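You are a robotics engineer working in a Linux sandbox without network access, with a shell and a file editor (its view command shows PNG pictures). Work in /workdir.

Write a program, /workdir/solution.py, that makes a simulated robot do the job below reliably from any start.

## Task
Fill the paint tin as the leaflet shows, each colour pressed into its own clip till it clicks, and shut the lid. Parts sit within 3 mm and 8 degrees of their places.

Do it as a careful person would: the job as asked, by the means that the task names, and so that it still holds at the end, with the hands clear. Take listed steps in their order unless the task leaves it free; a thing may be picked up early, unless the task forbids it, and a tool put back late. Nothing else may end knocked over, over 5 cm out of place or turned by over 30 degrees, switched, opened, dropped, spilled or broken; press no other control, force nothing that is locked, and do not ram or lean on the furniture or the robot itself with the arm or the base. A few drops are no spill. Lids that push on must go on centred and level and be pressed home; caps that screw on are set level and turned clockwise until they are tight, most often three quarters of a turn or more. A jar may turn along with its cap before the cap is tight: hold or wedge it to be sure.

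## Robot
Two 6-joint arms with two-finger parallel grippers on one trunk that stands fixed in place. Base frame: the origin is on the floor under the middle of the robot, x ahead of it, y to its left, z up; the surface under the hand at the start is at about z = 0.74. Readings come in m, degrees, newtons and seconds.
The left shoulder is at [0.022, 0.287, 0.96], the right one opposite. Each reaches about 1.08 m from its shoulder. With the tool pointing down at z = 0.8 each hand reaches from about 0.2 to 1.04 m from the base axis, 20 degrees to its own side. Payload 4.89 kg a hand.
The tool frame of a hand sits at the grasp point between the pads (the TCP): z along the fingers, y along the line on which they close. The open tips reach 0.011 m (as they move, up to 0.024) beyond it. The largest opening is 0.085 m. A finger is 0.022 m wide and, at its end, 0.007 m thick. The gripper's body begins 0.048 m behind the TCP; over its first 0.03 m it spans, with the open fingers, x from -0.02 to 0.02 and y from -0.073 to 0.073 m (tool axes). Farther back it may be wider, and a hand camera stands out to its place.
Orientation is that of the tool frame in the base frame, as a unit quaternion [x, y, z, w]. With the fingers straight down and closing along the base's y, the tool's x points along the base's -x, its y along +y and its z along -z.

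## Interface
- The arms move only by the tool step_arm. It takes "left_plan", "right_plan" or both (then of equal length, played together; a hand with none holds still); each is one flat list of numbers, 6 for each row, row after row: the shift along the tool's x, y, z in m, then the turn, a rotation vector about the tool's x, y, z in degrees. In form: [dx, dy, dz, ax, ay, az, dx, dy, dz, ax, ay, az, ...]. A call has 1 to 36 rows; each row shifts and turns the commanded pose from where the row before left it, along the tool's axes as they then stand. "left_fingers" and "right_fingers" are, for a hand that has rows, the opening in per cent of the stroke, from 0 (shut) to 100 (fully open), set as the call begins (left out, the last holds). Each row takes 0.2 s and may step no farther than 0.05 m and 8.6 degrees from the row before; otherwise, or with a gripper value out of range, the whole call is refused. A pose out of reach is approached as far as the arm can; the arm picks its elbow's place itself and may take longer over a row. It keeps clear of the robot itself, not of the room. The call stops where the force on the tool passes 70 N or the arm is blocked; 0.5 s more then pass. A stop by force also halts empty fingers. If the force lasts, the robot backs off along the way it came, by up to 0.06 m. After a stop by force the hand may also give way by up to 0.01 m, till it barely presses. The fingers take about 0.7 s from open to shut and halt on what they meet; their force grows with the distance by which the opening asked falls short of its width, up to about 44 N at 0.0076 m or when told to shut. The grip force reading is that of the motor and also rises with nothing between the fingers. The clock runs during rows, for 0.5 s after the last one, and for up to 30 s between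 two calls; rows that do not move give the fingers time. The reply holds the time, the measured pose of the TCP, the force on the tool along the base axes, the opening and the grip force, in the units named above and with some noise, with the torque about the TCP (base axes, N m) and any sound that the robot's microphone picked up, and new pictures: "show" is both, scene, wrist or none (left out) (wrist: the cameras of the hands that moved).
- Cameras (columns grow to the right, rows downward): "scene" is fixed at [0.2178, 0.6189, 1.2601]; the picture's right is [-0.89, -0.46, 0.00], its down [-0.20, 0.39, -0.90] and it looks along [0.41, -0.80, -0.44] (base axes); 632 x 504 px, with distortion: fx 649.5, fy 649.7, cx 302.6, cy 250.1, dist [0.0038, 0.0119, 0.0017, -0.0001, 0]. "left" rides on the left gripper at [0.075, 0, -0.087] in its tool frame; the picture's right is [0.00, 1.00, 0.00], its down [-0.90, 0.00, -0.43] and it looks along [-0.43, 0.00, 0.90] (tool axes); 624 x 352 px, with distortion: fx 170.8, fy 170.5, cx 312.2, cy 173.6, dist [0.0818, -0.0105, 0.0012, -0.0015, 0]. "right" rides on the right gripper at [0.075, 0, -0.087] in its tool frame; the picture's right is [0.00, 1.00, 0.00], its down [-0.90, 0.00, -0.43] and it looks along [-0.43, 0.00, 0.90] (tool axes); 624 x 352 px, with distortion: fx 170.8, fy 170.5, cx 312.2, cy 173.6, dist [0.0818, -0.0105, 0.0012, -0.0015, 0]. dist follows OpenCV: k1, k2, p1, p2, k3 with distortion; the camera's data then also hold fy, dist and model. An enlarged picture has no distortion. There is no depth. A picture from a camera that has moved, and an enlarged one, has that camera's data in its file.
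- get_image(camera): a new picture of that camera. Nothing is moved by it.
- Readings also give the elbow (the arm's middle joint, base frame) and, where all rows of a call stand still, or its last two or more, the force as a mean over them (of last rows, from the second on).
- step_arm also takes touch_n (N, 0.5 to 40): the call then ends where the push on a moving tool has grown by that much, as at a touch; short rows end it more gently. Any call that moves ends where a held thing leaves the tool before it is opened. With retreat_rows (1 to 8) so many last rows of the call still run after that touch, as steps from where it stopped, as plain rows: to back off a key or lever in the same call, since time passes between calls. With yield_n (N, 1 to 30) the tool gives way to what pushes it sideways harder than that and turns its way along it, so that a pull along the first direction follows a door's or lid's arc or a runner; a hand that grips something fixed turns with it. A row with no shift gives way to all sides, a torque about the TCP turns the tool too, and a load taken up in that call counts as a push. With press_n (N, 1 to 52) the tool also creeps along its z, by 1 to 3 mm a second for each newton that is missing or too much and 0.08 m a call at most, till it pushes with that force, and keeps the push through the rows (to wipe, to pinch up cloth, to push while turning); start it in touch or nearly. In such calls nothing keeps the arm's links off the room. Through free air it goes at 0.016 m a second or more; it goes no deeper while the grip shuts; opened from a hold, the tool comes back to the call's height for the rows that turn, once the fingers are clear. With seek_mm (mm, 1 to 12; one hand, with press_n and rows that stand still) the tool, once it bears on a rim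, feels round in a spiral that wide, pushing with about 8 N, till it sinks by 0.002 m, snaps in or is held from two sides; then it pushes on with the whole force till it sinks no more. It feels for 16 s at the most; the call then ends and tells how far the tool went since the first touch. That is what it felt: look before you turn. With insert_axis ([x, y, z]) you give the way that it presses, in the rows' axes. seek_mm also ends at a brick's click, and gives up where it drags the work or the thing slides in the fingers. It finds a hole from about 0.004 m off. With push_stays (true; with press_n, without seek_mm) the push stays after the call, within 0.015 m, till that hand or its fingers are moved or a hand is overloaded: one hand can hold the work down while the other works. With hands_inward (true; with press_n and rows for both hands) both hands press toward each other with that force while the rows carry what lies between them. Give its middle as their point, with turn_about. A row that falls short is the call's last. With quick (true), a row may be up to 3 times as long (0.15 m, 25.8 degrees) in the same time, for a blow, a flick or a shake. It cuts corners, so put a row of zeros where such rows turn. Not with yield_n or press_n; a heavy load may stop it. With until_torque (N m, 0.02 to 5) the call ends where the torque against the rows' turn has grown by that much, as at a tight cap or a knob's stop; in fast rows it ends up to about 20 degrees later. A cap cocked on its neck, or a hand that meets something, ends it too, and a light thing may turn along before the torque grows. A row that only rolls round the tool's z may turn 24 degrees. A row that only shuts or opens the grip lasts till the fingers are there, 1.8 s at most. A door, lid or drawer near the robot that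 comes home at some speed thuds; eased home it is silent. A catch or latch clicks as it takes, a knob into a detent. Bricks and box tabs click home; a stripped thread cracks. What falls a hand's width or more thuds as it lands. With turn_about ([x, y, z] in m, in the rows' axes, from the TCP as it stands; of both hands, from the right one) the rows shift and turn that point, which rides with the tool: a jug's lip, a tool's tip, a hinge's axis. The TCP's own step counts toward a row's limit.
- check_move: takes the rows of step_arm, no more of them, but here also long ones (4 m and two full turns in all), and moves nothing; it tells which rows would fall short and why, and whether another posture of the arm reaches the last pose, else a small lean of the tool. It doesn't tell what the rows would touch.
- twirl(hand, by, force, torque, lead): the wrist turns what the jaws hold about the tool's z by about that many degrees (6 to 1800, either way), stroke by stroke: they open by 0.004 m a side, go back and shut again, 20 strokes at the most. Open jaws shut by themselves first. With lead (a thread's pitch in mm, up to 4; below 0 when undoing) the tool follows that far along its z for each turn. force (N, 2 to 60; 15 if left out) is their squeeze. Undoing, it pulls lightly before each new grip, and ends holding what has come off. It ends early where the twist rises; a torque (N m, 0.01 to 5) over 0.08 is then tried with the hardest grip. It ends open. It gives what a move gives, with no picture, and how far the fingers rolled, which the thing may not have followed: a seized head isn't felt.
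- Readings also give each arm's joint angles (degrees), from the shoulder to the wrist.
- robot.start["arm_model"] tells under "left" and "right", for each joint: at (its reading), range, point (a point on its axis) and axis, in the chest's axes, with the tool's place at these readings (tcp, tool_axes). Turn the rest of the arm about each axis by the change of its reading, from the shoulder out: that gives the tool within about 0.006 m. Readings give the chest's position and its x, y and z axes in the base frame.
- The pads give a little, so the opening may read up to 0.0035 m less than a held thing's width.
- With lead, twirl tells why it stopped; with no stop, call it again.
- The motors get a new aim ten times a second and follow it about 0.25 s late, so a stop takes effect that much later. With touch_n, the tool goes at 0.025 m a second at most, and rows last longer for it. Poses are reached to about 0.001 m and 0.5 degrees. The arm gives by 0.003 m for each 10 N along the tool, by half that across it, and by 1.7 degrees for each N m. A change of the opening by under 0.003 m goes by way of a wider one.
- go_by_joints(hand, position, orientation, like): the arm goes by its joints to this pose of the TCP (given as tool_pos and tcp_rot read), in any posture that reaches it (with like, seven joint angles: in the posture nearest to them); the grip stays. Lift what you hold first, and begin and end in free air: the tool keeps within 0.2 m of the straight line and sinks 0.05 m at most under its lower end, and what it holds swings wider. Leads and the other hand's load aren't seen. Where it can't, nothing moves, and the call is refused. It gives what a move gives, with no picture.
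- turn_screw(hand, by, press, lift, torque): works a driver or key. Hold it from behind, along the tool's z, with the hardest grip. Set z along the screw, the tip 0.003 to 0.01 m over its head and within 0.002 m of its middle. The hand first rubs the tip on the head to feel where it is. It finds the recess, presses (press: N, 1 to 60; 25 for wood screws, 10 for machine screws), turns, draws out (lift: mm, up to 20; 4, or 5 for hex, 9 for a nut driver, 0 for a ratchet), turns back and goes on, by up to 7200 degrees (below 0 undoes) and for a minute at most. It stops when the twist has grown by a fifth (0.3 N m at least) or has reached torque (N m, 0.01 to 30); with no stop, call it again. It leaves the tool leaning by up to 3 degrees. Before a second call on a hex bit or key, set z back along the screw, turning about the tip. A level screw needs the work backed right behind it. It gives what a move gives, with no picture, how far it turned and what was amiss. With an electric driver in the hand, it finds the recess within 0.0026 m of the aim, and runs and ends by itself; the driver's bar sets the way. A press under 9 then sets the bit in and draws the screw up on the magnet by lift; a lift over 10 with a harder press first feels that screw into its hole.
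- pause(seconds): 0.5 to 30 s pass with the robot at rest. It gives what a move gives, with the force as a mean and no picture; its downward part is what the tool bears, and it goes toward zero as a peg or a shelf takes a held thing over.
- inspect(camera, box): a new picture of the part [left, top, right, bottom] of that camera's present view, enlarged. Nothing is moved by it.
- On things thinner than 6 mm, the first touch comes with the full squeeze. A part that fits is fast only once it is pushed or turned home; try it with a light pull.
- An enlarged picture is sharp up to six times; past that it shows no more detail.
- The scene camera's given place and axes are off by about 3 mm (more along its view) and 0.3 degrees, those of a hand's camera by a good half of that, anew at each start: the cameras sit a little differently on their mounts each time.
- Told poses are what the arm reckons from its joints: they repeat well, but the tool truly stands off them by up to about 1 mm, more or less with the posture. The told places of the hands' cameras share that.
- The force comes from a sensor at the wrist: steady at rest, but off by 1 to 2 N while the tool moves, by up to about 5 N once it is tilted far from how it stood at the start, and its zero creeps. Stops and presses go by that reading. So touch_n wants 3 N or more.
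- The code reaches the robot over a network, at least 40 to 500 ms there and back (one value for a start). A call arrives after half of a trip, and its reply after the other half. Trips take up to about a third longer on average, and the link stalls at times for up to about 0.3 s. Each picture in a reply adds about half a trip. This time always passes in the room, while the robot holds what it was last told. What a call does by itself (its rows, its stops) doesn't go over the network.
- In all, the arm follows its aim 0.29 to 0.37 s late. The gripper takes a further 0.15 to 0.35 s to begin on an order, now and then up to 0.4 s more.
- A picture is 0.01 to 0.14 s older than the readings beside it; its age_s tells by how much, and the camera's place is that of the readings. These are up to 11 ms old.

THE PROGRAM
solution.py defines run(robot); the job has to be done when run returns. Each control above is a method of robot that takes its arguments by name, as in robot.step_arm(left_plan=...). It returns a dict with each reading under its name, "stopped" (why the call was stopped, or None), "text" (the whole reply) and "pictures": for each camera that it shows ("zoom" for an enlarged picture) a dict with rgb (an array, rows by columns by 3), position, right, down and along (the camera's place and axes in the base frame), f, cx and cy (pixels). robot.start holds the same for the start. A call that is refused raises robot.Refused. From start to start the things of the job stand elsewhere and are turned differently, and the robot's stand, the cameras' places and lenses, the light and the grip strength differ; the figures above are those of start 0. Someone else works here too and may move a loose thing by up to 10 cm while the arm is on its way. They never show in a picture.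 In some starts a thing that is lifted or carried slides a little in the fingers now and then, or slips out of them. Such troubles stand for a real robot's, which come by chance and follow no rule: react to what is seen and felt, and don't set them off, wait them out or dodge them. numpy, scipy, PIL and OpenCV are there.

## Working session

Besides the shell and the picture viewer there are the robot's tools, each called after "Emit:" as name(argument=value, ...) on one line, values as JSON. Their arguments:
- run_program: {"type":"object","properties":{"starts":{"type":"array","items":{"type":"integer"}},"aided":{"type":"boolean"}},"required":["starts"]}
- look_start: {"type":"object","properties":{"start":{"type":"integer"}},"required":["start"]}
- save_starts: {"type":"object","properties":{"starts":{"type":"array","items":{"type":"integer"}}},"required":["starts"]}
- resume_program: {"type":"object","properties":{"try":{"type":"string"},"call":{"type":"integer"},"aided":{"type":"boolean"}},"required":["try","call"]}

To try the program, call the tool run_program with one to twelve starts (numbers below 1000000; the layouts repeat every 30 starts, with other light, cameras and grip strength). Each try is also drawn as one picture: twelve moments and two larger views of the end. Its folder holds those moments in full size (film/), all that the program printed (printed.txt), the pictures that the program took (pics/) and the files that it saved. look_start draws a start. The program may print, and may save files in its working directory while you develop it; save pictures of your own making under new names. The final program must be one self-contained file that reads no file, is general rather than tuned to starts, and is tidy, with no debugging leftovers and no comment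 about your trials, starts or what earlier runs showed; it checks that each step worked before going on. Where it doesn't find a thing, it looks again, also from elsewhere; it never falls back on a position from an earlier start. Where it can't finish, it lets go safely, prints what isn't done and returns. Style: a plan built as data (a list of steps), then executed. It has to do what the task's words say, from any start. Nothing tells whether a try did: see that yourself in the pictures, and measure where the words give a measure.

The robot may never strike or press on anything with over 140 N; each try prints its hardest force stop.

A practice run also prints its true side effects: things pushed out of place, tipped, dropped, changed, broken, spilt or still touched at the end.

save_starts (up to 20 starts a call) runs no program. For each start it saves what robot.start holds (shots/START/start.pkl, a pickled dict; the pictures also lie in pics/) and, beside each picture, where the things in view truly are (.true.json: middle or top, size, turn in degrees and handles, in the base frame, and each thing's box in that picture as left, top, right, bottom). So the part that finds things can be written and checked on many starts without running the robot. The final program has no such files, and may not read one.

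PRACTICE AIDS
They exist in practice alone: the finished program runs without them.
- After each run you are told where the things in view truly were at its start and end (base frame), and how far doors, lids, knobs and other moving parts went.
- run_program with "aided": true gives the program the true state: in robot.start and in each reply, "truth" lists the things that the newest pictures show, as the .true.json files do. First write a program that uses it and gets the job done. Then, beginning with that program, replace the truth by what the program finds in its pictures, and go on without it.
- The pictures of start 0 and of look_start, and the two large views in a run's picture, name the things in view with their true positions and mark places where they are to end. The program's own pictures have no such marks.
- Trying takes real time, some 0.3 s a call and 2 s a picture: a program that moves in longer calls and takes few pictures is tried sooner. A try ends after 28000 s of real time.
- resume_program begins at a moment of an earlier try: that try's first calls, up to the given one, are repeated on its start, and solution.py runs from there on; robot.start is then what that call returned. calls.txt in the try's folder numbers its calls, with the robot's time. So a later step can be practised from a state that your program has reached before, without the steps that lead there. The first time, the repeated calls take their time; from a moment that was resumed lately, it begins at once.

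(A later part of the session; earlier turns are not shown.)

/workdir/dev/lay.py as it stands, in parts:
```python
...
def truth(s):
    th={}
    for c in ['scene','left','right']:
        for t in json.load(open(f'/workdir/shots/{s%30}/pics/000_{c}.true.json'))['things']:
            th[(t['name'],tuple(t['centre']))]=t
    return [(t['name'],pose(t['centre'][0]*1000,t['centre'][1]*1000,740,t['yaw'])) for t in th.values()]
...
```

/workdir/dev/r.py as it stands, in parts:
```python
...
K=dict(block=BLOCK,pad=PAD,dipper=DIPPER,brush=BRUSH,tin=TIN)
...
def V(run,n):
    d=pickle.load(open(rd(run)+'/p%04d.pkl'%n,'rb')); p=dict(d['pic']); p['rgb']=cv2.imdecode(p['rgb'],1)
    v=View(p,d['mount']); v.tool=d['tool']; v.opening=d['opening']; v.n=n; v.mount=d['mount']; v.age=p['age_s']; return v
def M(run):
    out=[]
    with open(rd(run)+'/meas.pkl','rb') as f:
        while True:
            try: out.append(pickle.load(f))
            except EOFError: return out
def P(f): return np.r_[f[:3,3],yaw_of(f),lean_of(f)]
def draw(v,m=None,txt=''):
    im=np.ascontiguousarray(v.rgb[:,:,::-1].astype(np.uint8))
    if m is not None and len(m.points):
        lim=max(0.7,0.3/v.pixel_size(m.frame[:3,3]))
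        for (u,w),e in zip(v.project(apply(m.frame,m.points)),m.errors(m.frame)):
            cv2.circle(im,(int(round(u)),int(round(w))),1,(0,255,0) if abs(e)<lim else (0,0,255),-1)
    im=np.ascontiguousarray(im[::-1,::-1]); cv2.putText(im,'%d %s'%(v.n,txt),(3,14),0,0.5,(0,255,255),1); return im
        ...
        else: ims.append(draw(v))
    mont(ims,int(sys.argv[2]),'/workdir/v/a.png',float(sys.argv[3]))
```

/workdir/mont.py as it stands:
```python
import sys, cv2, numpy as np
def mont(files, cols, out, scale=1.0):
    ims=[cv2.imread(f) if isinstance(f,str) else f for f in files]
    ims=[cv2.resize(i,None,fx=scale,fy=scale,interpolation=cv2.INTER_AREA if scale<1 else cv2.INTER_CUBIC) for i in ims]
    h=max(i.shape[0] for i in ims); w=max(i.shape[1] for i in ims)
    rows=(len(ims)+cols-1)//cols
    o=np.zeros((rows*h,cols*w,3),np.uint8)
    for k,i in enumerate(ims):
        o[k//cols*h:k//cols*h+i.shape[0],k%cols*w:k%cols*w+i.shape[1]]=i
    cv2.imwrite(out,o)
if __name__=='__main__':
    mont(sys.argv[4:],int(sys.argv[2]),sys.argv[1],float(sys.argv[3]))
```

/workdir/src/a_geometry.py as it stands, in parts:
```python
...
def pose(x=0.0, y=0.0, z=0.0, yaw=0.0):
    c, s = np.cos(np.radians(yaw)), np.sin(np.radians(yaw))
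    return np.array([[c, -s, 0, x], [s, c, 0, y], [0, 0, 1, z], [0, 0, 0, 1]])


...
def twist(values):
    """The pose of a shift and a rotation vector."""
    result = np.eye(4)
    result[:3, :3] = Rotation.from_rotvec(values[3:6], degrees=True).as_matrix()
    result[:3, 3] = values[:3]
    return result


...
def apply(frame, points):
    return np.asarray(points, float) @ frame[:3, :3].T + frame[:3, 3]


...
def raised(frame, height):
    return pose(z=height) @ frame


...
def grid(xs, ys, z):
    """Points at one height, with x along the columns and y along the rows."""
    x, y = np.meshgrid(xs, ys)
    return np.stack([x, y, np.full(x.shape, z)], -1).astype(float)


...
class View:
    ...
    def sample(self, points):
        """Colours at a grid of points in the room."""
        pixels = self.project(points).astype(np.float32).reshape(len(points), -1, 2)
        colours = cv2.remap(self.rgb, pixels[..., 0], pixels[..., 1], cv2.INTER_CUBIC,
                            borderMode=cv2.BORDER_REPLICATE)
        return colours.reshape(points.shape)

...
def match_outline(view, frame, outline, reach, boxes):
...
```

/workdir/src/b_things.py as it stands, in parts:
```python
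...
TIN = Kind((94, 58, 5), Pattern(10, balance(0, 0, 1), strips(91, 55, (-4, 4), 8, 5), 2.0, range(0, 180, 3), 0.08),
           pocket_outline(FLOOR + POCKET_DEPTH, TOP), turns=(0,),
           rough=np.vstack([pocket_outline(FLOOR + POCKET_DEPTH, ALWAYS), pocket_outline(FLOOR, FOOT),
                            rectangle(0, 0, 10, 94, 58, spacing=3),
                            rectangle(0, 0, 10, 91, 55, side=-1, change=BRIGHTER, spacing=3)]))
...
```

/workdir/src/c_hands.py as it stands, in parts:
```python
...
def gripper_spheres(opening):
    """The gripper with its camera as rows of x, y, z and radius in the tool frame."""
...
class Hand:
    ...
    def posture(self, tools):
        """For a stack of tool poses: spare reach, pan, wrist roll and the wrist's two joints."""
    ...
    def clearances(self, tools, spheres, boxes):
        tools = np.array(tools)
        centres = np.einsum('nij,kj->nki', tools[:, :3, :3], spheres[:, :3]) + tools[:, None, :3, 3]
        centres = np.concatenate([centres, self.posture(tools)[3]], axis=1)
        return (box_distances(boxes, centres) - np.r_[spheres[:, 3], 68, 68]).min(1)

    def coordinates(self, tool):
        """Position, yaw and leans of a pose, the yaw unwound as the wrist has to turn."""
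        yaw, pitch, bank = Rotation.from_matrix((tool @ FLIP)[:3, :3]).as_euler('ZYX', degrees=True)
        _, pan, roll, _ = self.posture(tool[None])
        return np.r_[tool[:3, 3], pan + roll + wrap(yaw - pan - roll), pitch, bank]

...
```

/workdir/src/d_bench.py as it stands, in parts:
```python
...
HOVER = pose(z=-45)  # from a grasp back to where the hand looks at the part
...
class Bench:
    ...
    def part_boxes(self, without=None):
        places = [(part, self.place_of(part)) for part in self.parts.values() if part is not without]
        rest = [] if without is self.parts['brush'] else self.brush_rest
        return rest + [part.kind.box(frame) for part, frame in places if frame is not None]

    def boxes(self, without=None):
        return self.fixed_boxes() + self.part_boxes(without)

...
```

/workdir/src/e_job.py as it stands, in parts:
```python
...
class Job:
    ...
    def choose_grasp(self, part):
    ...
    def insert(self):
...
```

```bash
cd /workdir; for s in 1 8; do echo == $s; grep -B7 -A2 "left the tool" runs/015_start$s/log.txt | head -12| cut -c1-250; done; echo == 7; grep -A200 "fit yellow" runs/015_start7/log.txt | grep -v "secure\|recover\|set_down" | cut -c1-190 | head -60
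```

```text
== 1
  69  104.9 fit red cpu 14
  69  104.9 pick ('red', 'right', 30, 'lean 0', True, 3) cpu 14
  72  111.1     measure pick block q [1. 1.] [ 701.23 -375.4   740.    176.73    0.  ] d [-0.42  1.32  0.    0.    0.    0.04]
  76  116.5     measure check_hold block q [0.97 1.  ] [ 701.4  -375.73  740.    176.41    0.  ] d [-0.19  0.31  0.   -0.   -0.   -0.32]
  76  116.5        free [-0.33  0.36 -0.2   0.25 -0.03 -0.47] level [-0.34  0.32 -0.21]
  77  118.8   opening 30.0
  77  118.8 insert cpu 14
  78  121.3     step_arm stopped:  10 (right hand): the held thing left the tool; the commanded pose is now the measured one [] [ 687.4 -273.3  802.8] [-0.4, 0.0, -0.8] 0.0179
  78  121.3 TROUBLE insert the right hand was stopped: stopped in row 10 (right hand): the held thing left the tool; the commanded pose is now the measured one
  78  121.3 recover cpu 14
  78  121.3 secure_clips cpu 14
== 8
 338  493.4 fit black cpu 26
 338  493.4 pick ('black', 'right', 30, 'lean 0', True, 3) cpu 26
 341  500.9     measure pick block q [1. 1.] [ 722.05 -339.69  740.    143.4     0.  ] d [0.49 1.08 0.   0.   0.   0.08]
 345  506.2     measure check_hold block q [1. 1.] [ 722.11 -339.63  740.    143.34    0.  ] d [-0.01 -0.08  0.    0.    0.   -0.06]
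 345  506.2        free [ 0.22 -0.09  0.31 -0.09 -0.06 -0.01] level [ 0.19 -0.08  0.29]
 346  508.2   opening 29.9
 346  508.2 insert cpu 26
 347  511.0     step_arm stopped:  10 (right hand): the held thing left the tool; the commanded pose is now the measured one [] [ 666.8 -200.4  803.3] [-0.1, 0.4, -0.6] 0.018
 347  511.0 TROUBLE insert the right hand was stopped: stopped in row 10 (right hand): the held thing left the tool; the commanded pose is now the measured one
 347  511.0 recover cpu 26
 347  511.0 secure_clips cpu 26
== 7
  31   41.7 fit yellow cpu 12
  31   41.7 pick ('yellow', 'right', 30, 'lean 0', True, 27) cpu 12
  34   49.7     measure pick block q [1. 1.] [825.63 -57.9  740.    35.17   0.  ] d [ 1.26 -0.54  0.    0.    0.    0.05]
  38   55.0     measure check_hold block q [0.66 1.  ] [825.92 -57.73 740.    35.59   0.  ] d [ 0.34 -0.03  0.   -0.   -0.    0.42]
  38   55.0        free [ 1.05  0.06  0.14  0.48 -2.53  0.5 ] level [ 0.4  -0.03 -0.08]
  39   57.2   opening 30.0
  39   57.2 insert cpu 12
  41   63.8     measure check_tin ? q [0.95 0.89] [ 757.33 -247.28  740.      1.37    0.  ] d [ 1.82  0.27  0.    0.    0.   -0.16]
  42   63.8     measure check_hold block q [0.5  0.75] [ 681.47 -239.7   773.27    1.06    0.48] d [ 0.57 -0.02 -0.    0.   -0.   -0.33]
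  42   63.8        free [ 0.54  0.07  0.35  0.34 -2.85  0.31] level [-1.47  0.25  2.26]
  42   63.8 TROUBLE insert it does not sit in the fingers as it was taken
  45   71.7     step_arm stopped:  12 (right hand): TOUCH as was asked; the commanded pose now lies on the row's line, as far along as the tool  [] [ 750.  -374.7  770.4] [0.3, 0.2, 0.0] 0.0
  47   75.0 pick ('yellow', 'right', 30, 'lean 0', True, 20) cpu 13
  49   76.2     measure pick block q [1. 1.] [ 749.68 -374.78  740.      1.2     0.  ] d [-0.32  0.23  0.    0.    0.   -0.19]
  53   81.7     measure check_hold block q [0.92 0.96] [ 750.04 -374.96  740.      1.29    0.  ] d [ 0.36 -0.19  0.    0.   -0.    0.09]
  53   81.7        free [ 0.15 -0.26  0.12 -0.42  0.56 -0.07] level [ 0.41 -0.19 -0.07]
  54   83.9   opening 30.0
  54   83.9 insert cpu 13
  56   86.3     measure check_tin ? q [0.96 0.85] [ 757.26 -247.17  740.      1.37    0.  ] d [-0.07  0.11  0.    0.    0.   -0.  ]
  57   86.3     measure check_hold block q [0.5 1. ] [ 683.28 -239.67  771.43    1.21    0.02] d [-0.    0.07  0.    0.    0.   -0.09]
  57   86.3        free [ 0.82 -0.    0.12 -0.45 -2.92 -0.17] level [-0.02  0.07  0.06]
  57   86.3 TROUBLE insert it does not sit in the fingers as it was taken
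  60   94.0     step_arm stopped:  11 (right hand): TOUCH as was asked; the commanded pose now lies on the row's line, as far along as the tool  [] [ 749.7 -374.6  770.6] [0.2, -0.1, 0.3] 0.
  62   97.4 pick ('yellow', 'right', 30, 'lean 0', True, 20) cpu 14
  64   98.5     measure pick block q [1. 1.] [ 750.1  -374.63  740.      1.15    0.  ] d [ 0.11  0.37  0.    0.    0.   -0.15]
  68  104.0     measure check_hold block q [0.97 0.92] [ 750.35 -374.68  740.      1.28    0.  ] d [ 0.25 -0.05  0.   -0.    0.    0.12]
  68  104.0        free [ 0.15 -0.11 -0.04 -0.31  0.56  0.03] level [ 0.41 -0.06 -0.24]
  69  106.2   opening 30.0
  69  106.2 insert cpu 14
  71  108.6     measure check_tin ? q [1.   0.81] [ 756.98 -247.14  740.      1.37    0.  ] d [-0.28  0.03  0.    0.    0.   -0.  ]
  72  108.6     measure check_hold block q [0.53 0.92] [ 682.96 -239.05  772.08    1.23    0.03] d [ 0.04 -0.12  0.    0.   -0.   -0.05]
  72  108.6        free [ 0.98 -0.13 -0.04 -0.09 -2.93  0.08] level [ 0.23 -0.13 -0.28]
  72  108.6 TROUBLE insert it does not sit in the fingers as it was taken
  75  116.3     step_arm stopped:  11 (right hand): TOUCH as was asked; the commanded pose now lies on the row's line, as far along as the tool  [] [ 749.5 -375.5  769.9] [0.0, -0.1, 0.7] 0.
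  77  119.7 pick ('yellow', 'right', 30, 'lean 0', True, 20) cpu 14
  79  120.9     measure pick block q [1. 1.] [ 749.9  -375.31  740.      1.22    0.  ] d [-0.1  -0.31  0.    0.    0.   -0.06]
  83  126.4     measure check_hold block q [0.92 0.92] [ 750.34 -374.88  740.      1.21    0.  ] d [ 0.44  0.43  0.    0.   -0.   -0.01]
  83  126.4        free [0.18 0.44 0.24 0.09 0.44 0.04] level [0.39 0.43 0.07]
  84  128.5   opening 30.0
  84  128.5 insert cpu 15
  86  130.9     measure check_tin ? q [1.   0.81] [ 757.04 -247.33  740.      1.37    0.  ] d [ 0.05 -0.18  0.    0.    0.    0.  ]
  87  130.9     measure check_hold block q [0.5  0.96] [ 682.36 -239.22  772.51    1.69    0.03] d [ 0.02 -0.12  0.    0.   -0.   -0.01]
  87  130.9        free [ 0.82 -0.06  0.18  0.3  -2.96  0.2 ] level [-0.12 -0.12  0.37]
  87  130.9 TROUBLE insert it does not sit in the fingers as it was taken
  90  138.6     step_arm stopped:  11 (right hand): TOUCH as was asked; the commanded pose now lies on the row's line, as far along as the tool  [] [ 749.3 -375.   770.2] [-0.4, -0.1, 0.6] 0
  92  142.0 pick ('yellow', 'right', 30, 'lean 0', True, 20) cpu 15
  94  143.2     measure pick block q [1. 1.] [ 750.07 -374.97  740.      1.77    0.  ] d [0.07 0.03 0.   0.   0.   0.08]
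  98  148.9     measure check_hold block q [0.92 1.  ] [ 749.82 -374.96  740.      1.85    0.  ] d [-0.25  0.02  0.    0.   -0.    0.08]
  98  148.9        free [-0.42 -0.02  0.09 -0.19  0.52  0.  ] level [-0.19  0.01 -0.08]
  99  151.1   opening 30.0
  99  151.1 insert cpu 15
 101  153.5     measure check_tin ? q [1.   0.85] [ 757.23 -247.28  740.      1.41    0.  ] d [0.19 0.05 0.   0.   0.   0.04]
 102  153.5     measure check_hold block q [0.5  0.96] [ 683.37 -239.48  772.17    1.17    0.21] d [ 0.   -0.02  0.   -0.   -0.   -0.15]
 102  153.5        free [ 0.79 -0.    0.16 -0.   -2.9   0.1 ] level [-0.06 -0.01  0.19]
 102  153.5 TROUBLE insert it does not sit in the fingers as it was taken
 105  161.4     step_arm stopped:  11 (right hand): TOUCH as was asked; the commanded pose now lies on the row's line, as far along as the tool  [] [ 749.8 -375.   770.8] [0.0, 0.0, 1.0] 0.0
 107  165.4 pick ('yellow', 'right', 30, 'lean 0', True, 20) cpu 16
 109  166.6     measure pick block q [1. 1.] [ 750.04 -375.03  740.      1.35    0.  ] d [ 0.04 -0.03  0.    0.    0.    0.03]
 113  172.3     measure check_hold block q [1. 1.] [ 750.27 -374.94  740.      1.57    0.  ] d [0.22 0.09 0.   0.   0.   0.22]
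 113  172.3        free [-0.09  0.07  0.27 -0.13  0.58  0.16] level [0.17 0.09 0.08]
```

```bash
cd /workdir && for s in 1 2 4 5 8; do echo == $s; grep "free \[" runs/015_start$s/log.txt | tr -d '[]' | awk '{m=0; for(i=4;i<=9;i++){v=$i<0?-$i:$i; if(v>m)m=v}; if(m>1.6) print}'; grep -c "home False" runs/015_start$s/log.txt; grep "pop\|thud" runs/015_start$s/log.txt | cut -c1-200; grep calibrate runs/015_start$s/log.txt; done
```

```text
== 1
0
   3    5.6 calibrate right True [-0.12  0.83  3.65]
 109  226.2 calibrate left True [-0.49 -0.06 -1.26]
== 2
 308  618.5        free  0.63  0.26 -0.73 -1.15 -2.23 -1.14 level  0.26  0.53 -0.53
 319  640.7        free  1.04 -0.16 -1.49  0.32 -2.39  0.25 level  0.62 -0.23 -1.23
 339  677.2        free  0.69  0.12 -0.81  1.18 -1.8   0.45 level  0.5  -0.1  -0.84
 354  711.8        free  1.63 -0.13  2.62  0.26 -1.68  0.39 level  0.45 -0.28  1.52
2
 106  207.6     step_arm stopped: None ['heard: pop'] [ 752.7 -145.2  776.3] [0.8, 0.1, 0.3] 0.0337
 227  454.0     step_arm stopped: None ['heard: pop'] [ 686.7 -146.2  776.2] [0.6, -0.2, 0.4] 0.0337
 373  763.9     step_arm stopped: None ['heard: thud'] [ 644.4 -108.7  822.2] [0.6, -0.9, 1.2] 0.0344
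   3    5.8 calibrate right True [ 0.65  0.68 -0.56]
== 4
  48   80.3        free  2.13  0.24  2.48 -0.04 -2.03  0.07 level -0.   -0.08  0.04
  64  122.9        free -2.25 -0.36  2.72 -0.2   1.96 -0.08 level -0.12  0.    0.26
  72  132.8        free -2.34 -0.36  2.77 -0.13  2.   -0.07 level -0.2  -0.01  0.3 
  96  184.9        free -2.14 -0.15  0.28  0.22  1.88  0.47 level -0.09  0.13 -2.13
 104  194.1        free  1.29  0.3  -2.   -0.04  0.13  0.04 level  1.35  0.31 -2.05
 282  500.1        free -0.3   0.07 -1.81  0.42  0.13 -0.14 level -0.23 -0.   -1.87
 334  603.1        free -0.29 -0.06 -1.63 -0.2  -0.   -0.48 level -0.29 -0.02 -1.63
 396  691.5        free  1.18  0.84  1.31  1.21 -4.66 -0.52 level -0.38  0.45 -0.33
 400  697.6        free -1.33  0.34 -1.29  3.95  3.42 -2.09 level -0.31  0.03 -0.27
 415  719.8        free  3.05 -0.21 -0.31 -0.39  3.25 -0.2  level -0.37 -0.2   0.79
 419  725.9        free  9.15  0.17 -2.13 -0.24  9.43  0.1  level -2.12  0.17  1.92
4
 153  282.3     step_arm stopped: None ['heard: pop'] [679.1 -78.5 777.3] [-0.2, 0.3, -0.1] 0.0341
 307  550.1     step_arm stopped:  10 (right hand): TOUCH as was asked; the commanded pose now lies on the row's line, as far along as the tool  ['heard: snap, pop'] [ 679.1 -146.6  775.1] [-0.2, -0.5
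 424  733.7     step_arm stopped: None ['heard: pop, pop, pop, pop'] [ 678.5 -112.5  775. ] [-0.1, 0.0, -0.4] 0.0128
 454  809.3     step_arm stopped: None ['heard: thud'] [ 641.3 -158.5  783.6] [-0.8, -0.2, 0.5] 0.0341
   3    7.0 calibrate right True [ 1.96 -1.04 -0.08]
  84  157.0 calibrate left True [-2.16  1.14  2.42]
== 5
  64  118.6        free  2.24  0.51  2.51  0.13 -1.32 -0.72 level 0.76 0.69 0.74
4
  48   88.1     step_arm stopped: None ['heard: pop'] [ 691.4 -141.8  776.8] [1.0, 1.3, -0.9] 0.0333
   3    7.2 calibrate right True [ 2.06 -1.24 -4.17]
== 8
9
 126  181.7     step_arm stopped: None ['heard: pop'] [714.2 -99.  775.8] [-0.5, 1.0, -0.2] 0.034
 236  348.1     step_arm stopped: None ['heard: pop'] [646.7 -90.3 776.4] [-0.4, 0.2, -0.3] 0.034
 301  439.6     step_arm stopped: None ['heard: pop'] [ 660.1 -156.1  775.9] [-1.0, 1.2, -0.6] 0.034
   3    5.9 calibrate right True [ 2.39 -1.18 -2.94]
  54   85.5 calibrate left True [ 3.45  0.46 -1.45]
```

```bash
cd /workdir && for s in 8 5 4 2; do echo == $s; grep "  home \|check_seated [a-z]* q\|pop\| fit " runs/015_start$s/log.txt | sed 's/measure check_seated//; s/step_arm stopped: None//; s/cpu.*//' | tr -d '[]' | awk '/ fit /{printf "\n%s:",$4} / home /{printf " %s(%.1f %.1f %.1f)",substr($4,1,1),$5,$6,$7} / q /{printf " seen %.1f %.1f q%.1f",$13,$14,$5} /pop/{printf " POP"}'; echo; done
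```

```text
== 8

yellow: T(-0.6 -0.8 0.1) seen -0.2 -0.1 q1.0
orange: F(-0.1 -0.0 3.6) F(-0.0 0.3 3.8) F(-0.2 -0.2 3.5) F(-0.7 0.1 3.4) F(-0.5 0.2 3.4) F(-0.1 -0.2 3.5) F(-0.1 -0.3 3.4) T(-0.0 0.4 -0.0) POP seen 0.2 0.6 q1.0
red: T(-0.2 0.6 0.1) seen 0.0 0.1 q1.0
pink: T(-0.1 0.8 0.2) seen 1.0 0.5 q1.0
purple: T(0.1 1.0 -0.3) seen -0.1 -0.3 q1.0
blue: F(0.3 -0.0 3.1) T(-0.3 -0.0 -0.2) seen -0.4 -0.3 q1.0
teal: T(0.1 1.0 0.0) POP seen -1.2 0.7 q1.0
green: T(0.6 1.2 -0.2) seen -0.2 0.2 q1.0
tan: T(0.5 0.1 0.2) seen -0.5 0.7 q1.0
brown: T(0.1 0.8 -0.0) POP seen 0.2 0.9 q1.0
grey: F(0.3 -0.6 3.0) T(-0.0 0.3 -0.5) seen -0.1 0.3 q1.0
black:
== 5

yellow: T(0.6 0.1 0.2) POP seen -0.5 -0.6 q1.0
orange: T(0.1 0.6 -0.4) seen 0.7 0.2 q1.0
red: F(-0.2 -0.2 3.0) F(-0.2 0.6 3.0) F(0.1 -0.2 2.9) T(0.1 -0.0 -0.5) seen -0.2 -0.4 q1.0
pink: T(-0.4 -0.1 -0.3) seen 0.6 -0.4 q1.0
purple: T(-0.2 0.2 -0.2) seen 0.7 -0.2 q1.0
blue: T(-0.0 -0.0 -0.5) seen 0.5 -0.0 q1.0
teal: T(0.8 -0.1 -0.2) seen -0.1 -0.4 q1.0
green: T(-0.6 0.0 2.7) seen 0.2 -0.6 q1.0
tan: T(-0.9 0.2 -0.3) seen -0.4 -0.1 q1.0
brown: F(-0.2 -0.3 -0.4) T(0.4 0.2 0.6) seen 0.4 -0.9 q1.0
grey: T(0.5 0.1 -0.3) seen 0.5 -0.5 q1.0
black: T(0.7 0.2 0.9) seen 0.7 -0.1 q1.0
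dipper:
fit:
== 4

yellow: F(-0.2 0.3 3.4) T(0.8 -0.0 0.2) seen 0.1 0.6 q1.0
orange: F(-0.1 0.5 5.9) F(0.3 0.2 3.4) T(-0.3 -0.2 0.2) seen 0.0 0.2 q1.0
red: T(0.7 0.4 0.1) POP seen -0.5 0.0 q1.0
pink: T(0.1 -0.1 -0.2) seen -0.2 -0.1 q0.8
purple: T(0.2 0.2 0.4) seen -0.2 0.0 q0.9
blue: T(-0.0 0.1 0.5) seen -0.0 0.1 q1.0
teal: T(-1.0 -0.3 0.2) seen -0.0 -0.2 q1.0
green: T(0.8 0.5 0.7) seen 0.9 0.1 q1.0
tan: T(-0.1 0.6 2.1) seen -0.7 -0.5 q1.0
brown: POP T(0.0 0.2 0.3) seen -0.2 -0.1 q1.0
grey: T(-0.6 -0.3 1.9) seen 0.8 -0.2 q1.0
black: F(-0.1 0.3 0.5) T(-0.2 0.1 0.4) seen -0.1 -0.3 q1.0
dipper: T(0.3 0.2 0.2) seen -0.2 0.2 q0.9
pad: T(-0.4 0.4 0.4) seen 0.7 -0.1 q1.0
brush: T(0.2 -0.1 1.3) POP seen 1.0 0.1 q1.0
== 2

yellow: T(0.4 0.5 -0.1) seen -0.1 0.0 q1.0
orange: T(0.9 0.2 0.0) seen -0.4 0.1 q1.0
red: T(0.3 0.6 -0.1) seen 0.2 -0.1 q1.0
pink: T(0.5 0.8 0.2) POP seen 0.1 0.3 q1.0
purple: T(-0.1 0.6 -0.2) seen 0.0 -0.1 q1.0
blue: T(0.3 -0.1 0.1) seen 0.1 -0.0 q1.0
teal: T(0.4 0.7 0.0) seen -0.1 0.0 q1.0
green: T(-0.6 -0.0 -0.1) seen -0.3 0.2 q1.0
tan: T(0.5 0.9 0.0) seen 0.1 -0.4 q1.0
brown: T(-0.2 -0.4 -0.2) POP seen 0.1 -0.1 q1.0
grey: T(0.9 0.5 -0.1) seen 0.4 0.2 q1.0
black: T(1.0 0.2 -0.1) seen -0.1 0.2 q1.0
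dipper: T(0.2 -0.2 -0.1) seen -0.8 0.1 q0.9
pad: F(0.3 0.1 3.6) F(-0.1 0.4 3.8) T(-0.1 0.2 0.1) seen 0.3 0.4 q1.0
brush: T(0.4 -0.2 2.4) seen -1.6 0.5 q0.5
```

```bash
cd /workdir/dev && cat > mm.py <<'E'
# python mm.py cols scale run:n run:n ...
from r import *
K['?']=TIN
ims=[]
for a in sys.argv[3:]:
    run,ns=a.split(':'); run=run.replace('s','_start'); ms=M(run)
    for n in map(int,ns.split(',')):
        v=V(run,n); c=[m for m in ms if m['n']==n]
        if c:
            m=max(c,key=lambda m:m['share']); ims.append(draw(v,match_outline(v,m['frame'],K[m['kind']].outline,0.35,m['boxes']),'%s %s %s %.2f'%(run[9:],m['who'],m['kind'],m['share'])))
        else: ims.append(draw(v,None,run[9:]))
mont(ims,int(sys.argv[1]),'/workdir/v/a.png',float(sys.argv[2]))
E
ls ../runs/015_start1 | tr '\n' ' ' | tail -c 200; ls ../runs/015_start8 | tr '\n' ' ' | tail -c 220; grep TROUBLE ../runs/015_start[24]/log.txt | cut -c1-150; python mm.py 3 0.62 015s7:57 015s4:48,64 015s2:339 015s1:80 015s8:350
```

```text
 p0081.pkl p0083.pkl p0085.pkl p0087.pkl p0089.pkl p0091.pkl p0093.pkl p0096.pkl p0098.pkl p0100.pkl p0102.pkl p0104.pkl p0106.pkl p0109.pkl p0111.pkl p0113.pkl p0115.pkl pics printed.txt solution.py  p0338.pkl p0341.pkl p0345.pkl p0350.pkl p0352.pkl p0354.pkl p0357.pkl p0359.pkl p0362.pkl p0364.pkl p0366.pkl p0368.pkl p0370.pkl p0372.pkl p0374.pkl p0376.pkl p0380.pkl p0382.pkl p0384.pkl pics printed.txt solution.py ../runs/015_start2/log.txt: 258  514.3 TROUBLE pick the black is not where it was
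../runs/015_start2/log.txt: 308  618.5 TROUBLE pick it does not sit in the fingers as it was taken
../runs/015_start4/log.txt:  48   80.3 TROUBLE insert it does not sit in the fingers as it was taken
../runs/015_start4/log.txt: 104  194.1 TROUBLE insert it does not sit in the fingers as it was takenTraceback (most recent call last):
  File "/workdir/dev/mm.py", line 8, in <module>
    v=V(run,n); c=[m for m in ms if m['n']==n]
  File "/workdir/dev/r.py", line 9, in V
    d=pickle.load(open(rd(run)+'/p%04d.pkl'%n,'rb')); p=dict(d['pic']); p['rgb']=cv2.imdecode(p['rgb'],1)
                  ~~~~^^^^^^^^^^^^^^^^^^^^^^^^^^^^^
FileNotFoundError: [Errno 2] No such file or directory: '/workdir/runs/015_start1/p0080.pkl'
```

View /workdir/v/a.png

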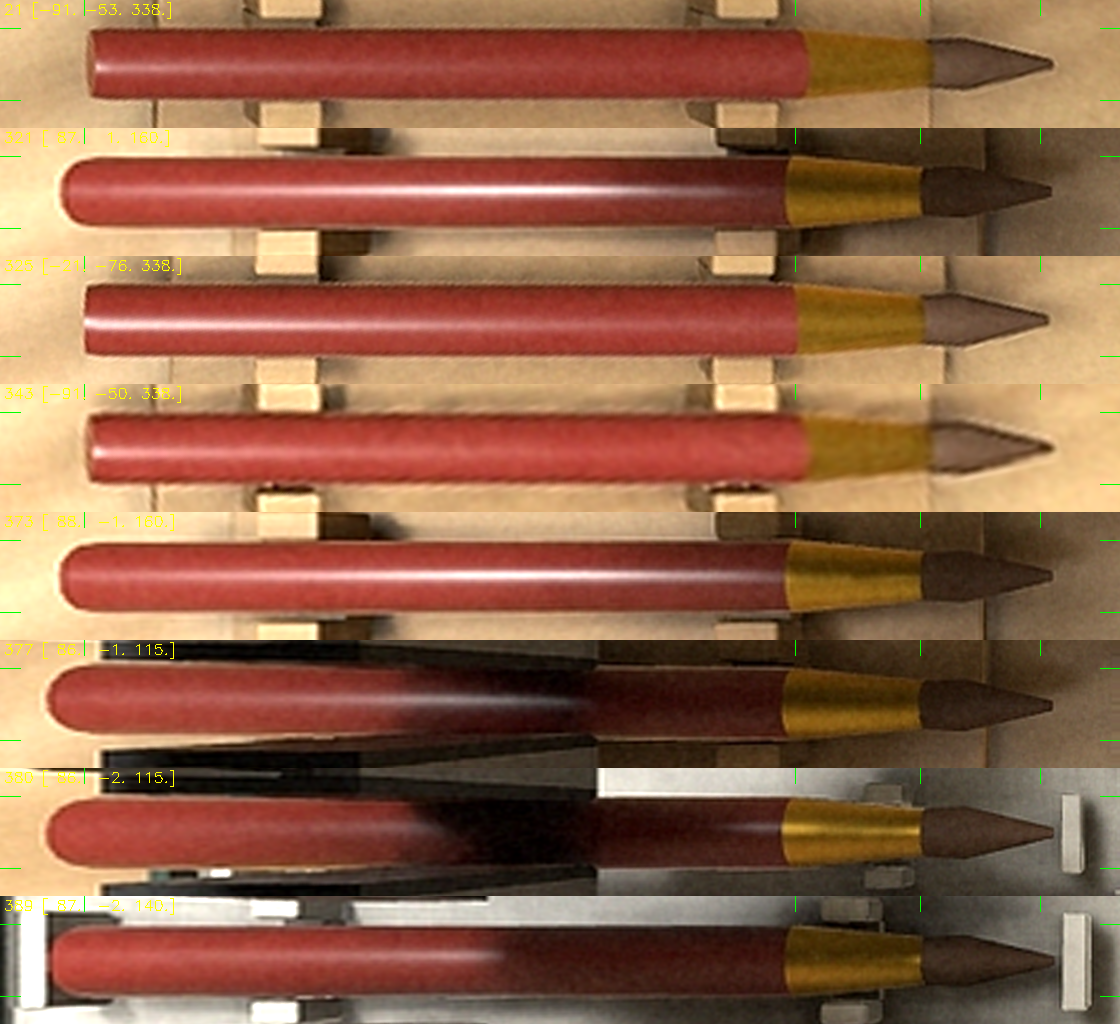

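```bash
cd /workdir/dev && python mm.py 3 0.62 015s7:57 015s4:48,104 015s2:308 015s1:81 015s8:350; sed -n '/fit orange/,/fit red/p' ../runs/015_start8/log.txt | grep "measure\|pick" | cut -c1-150 | head -14
```

```text
  51   77.5 pick ('orange', 'left', 30, 'lean 0', True, 4) cpu 12
  57   91.6     measure pick block q [1. 1.] [853.9  163.42 740.     1.08   0.  ] d [-0.67  0.55  0.    0.    0.    0.01]
  61   96.6     measure check_hold block q [1. 1.] [853.91 163.64 740.     1.13   0.  ] d [ 0.02  0.22  0.    0.   -0.    0.05]
  64  104.5     measure check_tin ? q [0.94 0.87] [ 689.67 -156.82  740.    -81.02    0.  ] d [ 0.51  0.1   0.    0.    0.   -0.04]
  65  104.5     measure check_hold block q [1. 1.] [ 691.15 -104.86  772.02   98.9     0.16] d [ 0.07  0.   -0.   -0.   -0.   -0.  ]
  72  114.0     measure check_tin ? q [0.93 0.87] [ 689.59 -156.96  740.    -81.04    0.  ] d [ 0.13 -0.1   0.    0.    0.   -0.02]
  73  114.0     measure check_hold block q [1. 1.] [ 691.43 -105.42  771.76   98.9     0.2 ] d [-0.  0. -0. -0.  0.  0.]
  80  123.9     measure check_tin ? q [0.98 0.91] [ 689.4  -156.93  740.    -81.      0.  ] d [-0.06 -0.18  0.    0.    0.    0.05]
  81  123.9     measure check_hold block q [0.97 1.  ] [ 691.43 -105.62  771.17   98.96    0.39] d [ 0.   -0.    0.   -0.   -0.    0.01]
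  88  133.5     measure check_tin ? q [0.99 0.94] [ 689.57 -157.1   740.    -81.01    0.  ] d [ 0.19  0.14  0.    0.    0.   -0.01]
  89  133.5     measure check_hold block q [0.95 1.  ] [ 691.02 -105.74  771.26   98.95    0.46] d [ 0.06 -0.   -0.    0.   -0.    0.01]
  96  143.3     measure check_tin ? q [0.95 0.91] [ 689.58 -157.17  740.    -81.01    0.  ] d [ 0.06  0.    0.    0.    0.   -0.  ]
  97  143.3     measure check_hold block q [1. 1.] [ 690.99 -105.88  771.69   98.93    0.44] d [ 0.01  0.01  0.   -0.   -0.   -0.02]
 104  153.1     measure check_tin ? q [0.92 0.85] [ 689.46 -157.09  740.    -81.01    0.  ] d [-0.09 -0.11  0.    0.    0.   -0.  ]
```

View /workdir/v/a.png

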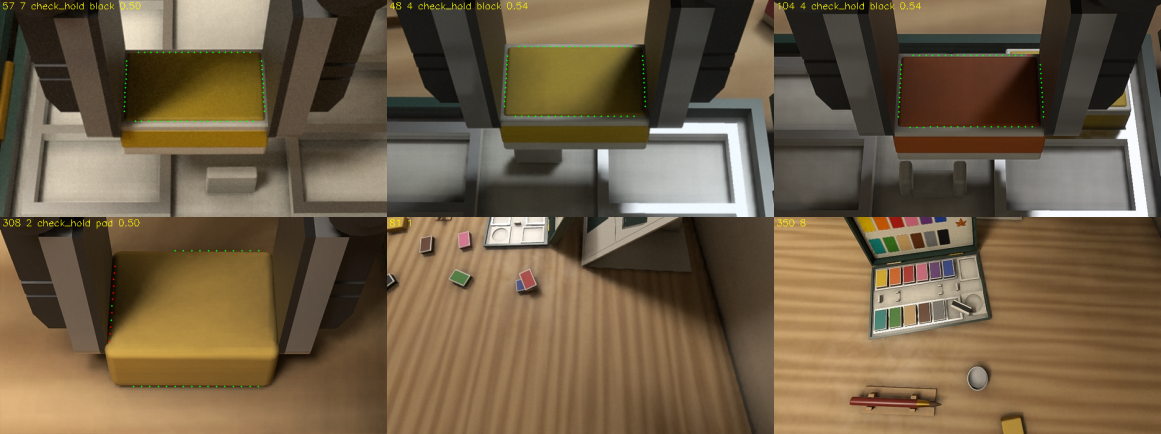

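```bash
cd /workdir/dev && cat > t5.py <<'E'
from r import *
for run,n in (('015_start7',57),('015_start4',48)):
    m=[m for m in M(run) if m['n']==n][0]; v=V(run,n)
    xs=np.arange(7.4,10.6,0.2)
    for sg in (1,-1):
        c=v.sample(apply(m['guess'],grid(sg*xs,np.linspace(-5,5,21),11.8))).mean(0)
        print(run,sg,'R',c[:,0].round().astype(int),'\n              B',c[:,2].round().astype(int))
E
python t5.py; cd ..; for s in 2 4 5 8; do grep -B2 "pop" runs/015_start$s/log.txt | grep step_arm | sed 's/step_arm stopped.*\[.heard/heard/'; done | cut -c1-110; grep -A12 "shut_lid" runs/015_start[24]/log.txt | cut -c1-150| sed 's/runs.015_//; s/.log.txt//'
```

```text
015_start7 1 R [ 64  64  65  65  64  77  88  83 105 166 182 178 177 176 178 178] 
              B [  7   6   7   8  13  39  61  58  78 136 151 147 145 144 146 146]
015_start7 -1 R [151 155 163 159 144 148 168 170 177 188 187 187 171 146 147 147] 
              B [ 31  37  47  44  40  83 133 142 149 158 153 150 130 102 101  96]
015_start4 1 R [ 97  98  95  86  76  88 106 102 100  91  85  82  86  89  88  89] 
              B [34 36 31 21 22 60 97 96 94 83 75 70 72 75 74 73]
015_start4 -1 R [141 141 142 142 137 143 160 157 155 149 145 149 151 152 152 152] 
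              B [ 51  52  51  51  51  85 138 153 147 122  99  95  96  96  96  96]
 105  205.8     heard: snap'] [ 751.7 -145.3  776.4] [0.7, -0.2, 1.1] 0.03
 106  207.6     heard: pop'] [ 752.7 -145.2  776.3] [0.8, 0.1, 0.3] 0.0337
 226  452.4     heard: snap'] [ 686.7 -146.2  776.2] [0.1, -0.4, 0.8] 0.03
 227  454.0     heard: pop'] [ 686.7 -146.2  776.2] [0.6, -0.2, 0.4] 0.0337
 152  280.8     heard: snap'] [679.1 -78.5 776.1] [-0.8, 0.1, -0.9] 0.0299
 153  282.3     heard: pop'] [679.1 -78.5 777.3] [-0.2, 0.3, -0.1] 0.0341
 306  547.6     step_arm stopped:  11 (right hand): TOUCH as was asked; the commanded pose now lies on the row
 307  550.1     heard: snap, pop'] [ 679.1 -146.6  775.1] [-0.2, -0.5, 0.7] 0.0299
 424  733.7     heard: pop, pop, pop, pop'] [ 678.5 -112.5  775. ] [-0.1, 0.0, -0.4] 0.0128
  47   86.5     heard: snap'] [ 692.2 -141.   776.2] [0.8, 1.5, -0.6] 0.03
  48   88.1     heard: pop'] [ 691.4 -141.8  776.8] [1.0, 1.3, -0.9] 0.0333
 125  180.4     heard: snap'] [713.4 -98.8 775.8] [-0.4, 1.0, 0.6] 0.0299
 126  181.7     heard: pop'] [714.2 -99.  775.8] [-0.5, 1.0, -0.2] 0.034
 235  346.6     heard: snap'] [646.  -90.5 775.8] [-1.0, 1.2, -0.6] 0.0299
 236  348.1     heard: pop'] [646.7 -90.3 776.4] [-0.4, 0.2, -0.3] 0.034
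 300  437.9     heard: snap'] [ 658.6 -155.6  775.8] [-1.0, 0.9, -0.8] 0.0299
 301  439.6     heard: pop'] [ 660.1 -156.1  775.9] [-1.0, 1.2, -0.6] 0.034
start2: 366  731.9 shut_lid cpu 31
start2- 366  731.9 swing_lid 3 cpu 31
start2- 373  763.9     step_arm stopped: None ['heard: thud'] [ 644.4 -108.7  822.2] [0.6, -0.9, 1.2] 0.0344
start2- 373  763.9 lid_height cpu 32
start2- 377  779.1     step_arm stopped:  20 (right hand): TOUCH as was asked; the commanded pose now lies on the row's line, as far 
start2- 378  781.7 park cpu 32
--
start4: 449  790.4 shut_lid cpu 34
start4- 449  790.4 swing_lid 3 cpu 34
start4- 454  809.3     step_arm stopped: None ['heard: thud'] [ 641.3 -158.5  783.6] [-0.8, -0.2, 0.5] 0.0341
start4- 455  812.4 lid_height cpu 34
start4- 459  825.9     step_arm stopped:  19 (right hand): TOUCH as was asked; the commanded pose now lies on the row's line, as far 
start4- 460  827.8 park cpu 34
```

```bash
cd /workdir && grep -A6 "fit dipper" runs/015_start5/log.txt | cut -c1-150; grep "  room" runs/015_start[57]/log.txt; grep "identify dipper" runs/015_start5/log.txt | cut -c1-120; tail -12 runs/015_start7/log.txt | cut -c1-200; cat dev/feas.py; ls shots | wc -l
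```

```text
 301  538.6 fit dipper cpu 25
 301  538.6 pick ('dipper', 'right', 28, 'lean 0', True, 26) cpu 25
 301  538.6 TROUBLE pick the right hand finds no free way
 301  538.6 recover cpu 25
 301  538.6 secure_clips cpu 25
 301  538.6 pick ('dipper', 'right', 28, 'lean 0', True, 26) cpu 25
 301  538.6 TROUBLE pick the right hand finds no free way
runs/015_start5/log.txt:  10   22.8   room [(array([ 925.92, -115.88,  862.5 ]), array([ 20., 216., 153.])), (array([ 657.1 , -798.88,  740.  ]), array([ 100, 1000, 1000]))]
runs/015_start7/log.txt:  10   21.1   room [(array([ 976.34, -187.6 ,  862.5 ]), array([ 20., 222., 153.])), (array([ 755.52, -746.6 ,  740.  ]), array([ 100, 1000, 1000]))]
  31   51.5     measure identify dipper q [1.   0.92] [ 750.76 -350.97  740.     -0.      0.  ] d [-0.88  1.67  0.    0.
 124  189.3     measure pick block q [1. 1.] [ 749.63 -375.28  740.      1.65    0.  ] d [-0.38 -0.27  0.    0.    0.    0.08]
 128  194.6     measure check_hold block q [0.97 0.96] [ 749.93 -375.02  740.      1.87    0.  ] d [0.31 0.25 0.   0.   0.   0.21]
 128  194.6        free [ 0.26  0.25 -0.03 -0.02  0.35  0.2 ] level [ 0.42  0.25 -0.16]
 129  196.8   opening 30.0
 129  196.8 insert cpu 17
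 130  199.5     step_arm stopped:  8 (right hand): the held thing left the tool; the commanded pose is now the measured one [] [ 682.4 -238.7  802.8] [0.3, -0.4, -0.1] 0.018
 130  199.5 TROUBLE insert the right hand was stopped: stopped in row 8 (right hand): the held thing left the tool; the commanded pose is now the measured one
 130  199.5 recover cpu 17
 130  199.5 secure_clips cpu 17
 130  199.5 search 130 cpu 17
 149  260.1 TROUBLE search the right hand finds no free way
 149  260.1 park cpu 33
from sp import *
exec(open('/workdir/src/c_hands.py').read())
LEAF=dict(enumerate([(900,-113),(812,-62),(836,-167),(850,-111),(845,-197),(832,-185),(800,-122),(892,-184),(850,-110),(898,-112),(790,-90),(900,-122),(896,-196),(820,-30),(994,-115),(805,-135),(895,-192),(855,-247),(880,-87),(785,-210),(798,-73),(905,-135),(810,-103),(796,-108),(796,-108),(798,-162),(806,-124),(906,-141),(796,-121),(850,-110)]))
F=pickle.load(open('foot.pkl','rb'))
class Rb: pass
def boxes_for(s,tin,ang=112):
    lid=tin@pose(0,59.5,10.5)@twist([0,0,0,-ang,0,0])
    x,y=LEAF[s]
    return [(lid@pose(0,-59.5,6.5),np.array([94,58,6.5])),(lid@pose(0,-119,3),np.array([18,3,5.])),(tin@pose(0,0,7),np.array([94,58,7.])),
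      (pose(x,y,740)@twist([0,0,0,0,30,0])@pose(20,0,153),np.array([20,214,153.])),(pose(600,F[s][3]-50,1000),np.array([900,50,900.])),(pose(600,0,640),np.array([900,900,100.]))]
if __name__=='__main__':
 for s in range(30):
    rb=Rb(); rb.start=pickle.load(open(f'/workdir/shots/{s}/start.pkl','rb')); link=Link(rb); H=[Hand(link,'right'),Hand(link,'left')]
    th=truth(s); tin=[p for n,p in th if n=='paint tin'][0]
    B=boxes_for(s,tin)
    for n,p in th:
        if n=='watercolour block': opts=[(0,30),(180,30),(90,19),(270,19)]; z=6.5
        elif n=='dabbing pad': opts=[(0,34),(180,34),(90,26),(270,26)]; z=6.5
        elif n=='water dipper': opts=[(a,28) for a in range(0,360,30)]; z=6.5
        elif n=='travel brush': opts=[(0,9),(180,9)]; z=11
        else: continue
        res=[]
        for lean,bank in sorted([(l,b) for l in(0,-10,10,-20,20,-30,30,-40,40) for b in (0,-10,10,-20,20,-30,30)],key=lambda t:abs(t[0])+5*abs(t[1])):
          for i,(a,w) in enumerate(opts):
            for h in H:
                t=p@pose(0,0,z+abs(lean)*0.06+abs(bank)*.25,a)@twist([0,0,0,0,lean,0])@twist([0,0,0,bank,0,0])@FLIP@pose(z=-tip_reach(w))
                c=h.clearances([t],gripper_spheres(w+8),B[:-1])[0]
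                if c>3 and h.spare_reach([t])>0: res.append((h.name[0],a,lean,bank,round(float(c),1)))
          if len(res)>2 or (res and res[0][2:4]==(0,0)): break
        if not res or res[0][2:4]!=(0,0) or (res[0][1]%180 and 'dipper' not in n):
            r=inverse(tin)@p
            print(s,n.split()[1],r[:2,3].astype(int),int(wrap(yaw_of(r),180)),res[:3])
30
```

```bash
cd /workdir/dev && cat > mock.py <<'E'
from r import *
LEAF=dict(enumerate([(900,-113),(812,-62),(836,-167),(850,-111),(845,-197),(832,-185),(800,-122),(892,-184),(850,-110),(898,-112),(790,-90),(900,-122),(896,-196),(820,-30),(994,-115),(805,-135),(895,-192),(855,-247),(880,-87),(785,-210),(798,-73),(905,-135),(810,-103),(796,-108),(796,-108),(798,-162),(806,-124),(906,-141),(796,-121),(850,-110)]))
F=pickle.load(open('/workdir/dev/foot.pkl','rb'))
class Rb: pass
def make(s):
    rb=Rb(); rb.start=pickle.load(open(f'/workdir/shots/{s}/start.pkl','rb')); job=Job(rb); b=job.bench
    th=truth(s); b.tin=[p for n,p in th if n=='paint tin'][0]
    for part,p in zip(b.parts.values(),[p for n,p in th if n=='watercolour block']): part.frame=p
    for n,p in th:
        if n=='dabbing pad': b.parts['pad'].frame=p
        if n=='water dipper': b.parts['dipper'].frame=p
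        if n=='travel brush':
            p=p@pose(-16); p[2,3]=749.9; b.parts['brush'].frame=p; b.brush_rest=[(p@pose(16,0,-2.4),np.array([50,15,7.5]))]
    x,y=LEAF[s]
    b.room=[(pose(x,y,740)@twist([0,0,0,0,30,0])@pose(20,0,153),np.array([20,218,153.])),(pose(600,F[s][3]-100,740,-90),np.array([100,1000,1000.]))]
    b.known_table=[f[:2,3] for f,_ in b.part_boxes()]
    job.hand=job.hands[0]
    return job
E
cat > t6.py <<'E'
from mock import *
job=make(5); b=job.bench; h=job.hand
b.tin=pose(654,-220,740,-91)
for p in list(b.parts.values())[:12]: p.seated=True
h.aim=h.tool=V('015_start5',301).tool
g=job.choose_grasp(b.parts['dipper']); goal=g.part.frame@g.hold@HOVER
print(h.coordinates(h.aim),h.coordinates(goal),h.posture(np.array([h.aim,goal]))[:3],h.clearances([h.aim,goal],gripper_spheres(33.5),b.boxes()))
for e in (h.aim,goal): print(h.clearances([raised(e,z) for z in range(0,260,20)],gripper_spheres(33.5),b.boxes()))
E
python t6.py; python mm.py 3 0.62 015s5:5,8,10
```

```text
[ 620.32 -258.86  802.83  -91.32    0.21   -0.05] [ 758.66 -359.13  814.58  -50.     10.     -0.  ] (array([292.85, 193.34]), array([ 2.65, -8.38]), array([-93.97, -41.18])) [22.65 14.77]
[ 22.65  42.57  62.55  82.53  96.27 106.3  115.79 124.63 135.78 148.   161.65 176.51 192.3 ]
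[ 14.77  12.69  18.25  16.7   24.63  40.13  58.13  77.1   96.49 116.08 116.5  116.5  116.5 ]
```

View /workdir/v/a.png

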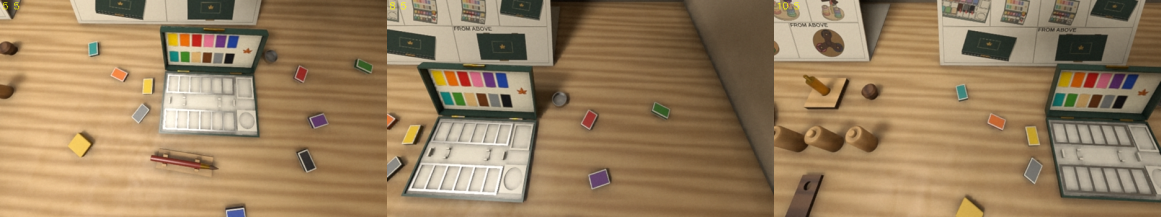

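```bash
cd /workdir/dev && sed -i "s/^g=job.choose/b.parts['dipper'].frame=pose(750.8,-351,740); g=job.choose/" t6.py && python t6.py; grep -n "" ../runs/015_start7/calls.txt | sed -n '131,150p' | tr '\n' ';'; python - <<'E'
import sys; sys.path.insert(0,'/workdir/dev')
from r import *
import glob
for f in sorted(glob.glob('/workdir/runs/015_start7/p01[34]*.pkl')): print(f[-8:-4],P(V('015_start7',int(f[-8:-4])).tool))
E
```

```text
[ 620.32 -258.86  802.83  -91.32    0.21   -0.05] [ 750.8  -351.    815.62  -60.     -0.     -0.  ] (array([292.85, 227.73]), array([ 2.65, -5.44]), array([-93.97, -54.56])) [22.65  4.82]
[ 22.65  42.57  62.55  82.53  96.27 106.3  115.79 124.63 135.78 148.   161.65 176.51 192.3 ]
[  4.82   3.8   13.47  13.74  21.44  37.53  55.99  75.23  94.78 114.48 134.27 151.04 151.04]
131:131 202.9 s step_arm;132:132 204.9 s step_arm;133:133 205.0 s inspect;134:134 214.4 s step_arm;135:135 214.6 s inspect;136:136 220.8 s step_arm;137:137 220.9 s inspect;138:138 227.1 s step_arm;139:139 227.3 s inspect;140:140 234.2 s step_arm;141:141 234.3 s inspect;142:142 240.3 s step_arm;143:143 240.4 s inspect;144:144 246.1 s step_arm;145:145 246.2 s inspect;146:146 252.9 s step_arm;147:147 253.1 s inspect;148:148 260.1 s step_arm;149:149 260.3 s inspect;150:150 269.5 s step_arm;0133 [ 624.13 -151.07 1000.39   -0.19    0.31]
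0135 [ 700.23    0.8  1000.57  179.97    0.24]
0137 [ 625.56 -300.15 1000.1    90.01    0.29]
0139 [ 399.53   75.2  1000.36 -179.97    0.35]
0141 [ 550.92 -449.56 1000.28   90.31    0.19]
0143 [ 700.38    0.08 1000.7     0.02    0.09]
0145 [ 850.17 -375.03  999.89    0.02    0.09]
0147 [ 699.98  150.74 1000.07  -90.05    0.1 ]
0149 [ 401.   -374.29  999.25 -179.72    0.48]
```

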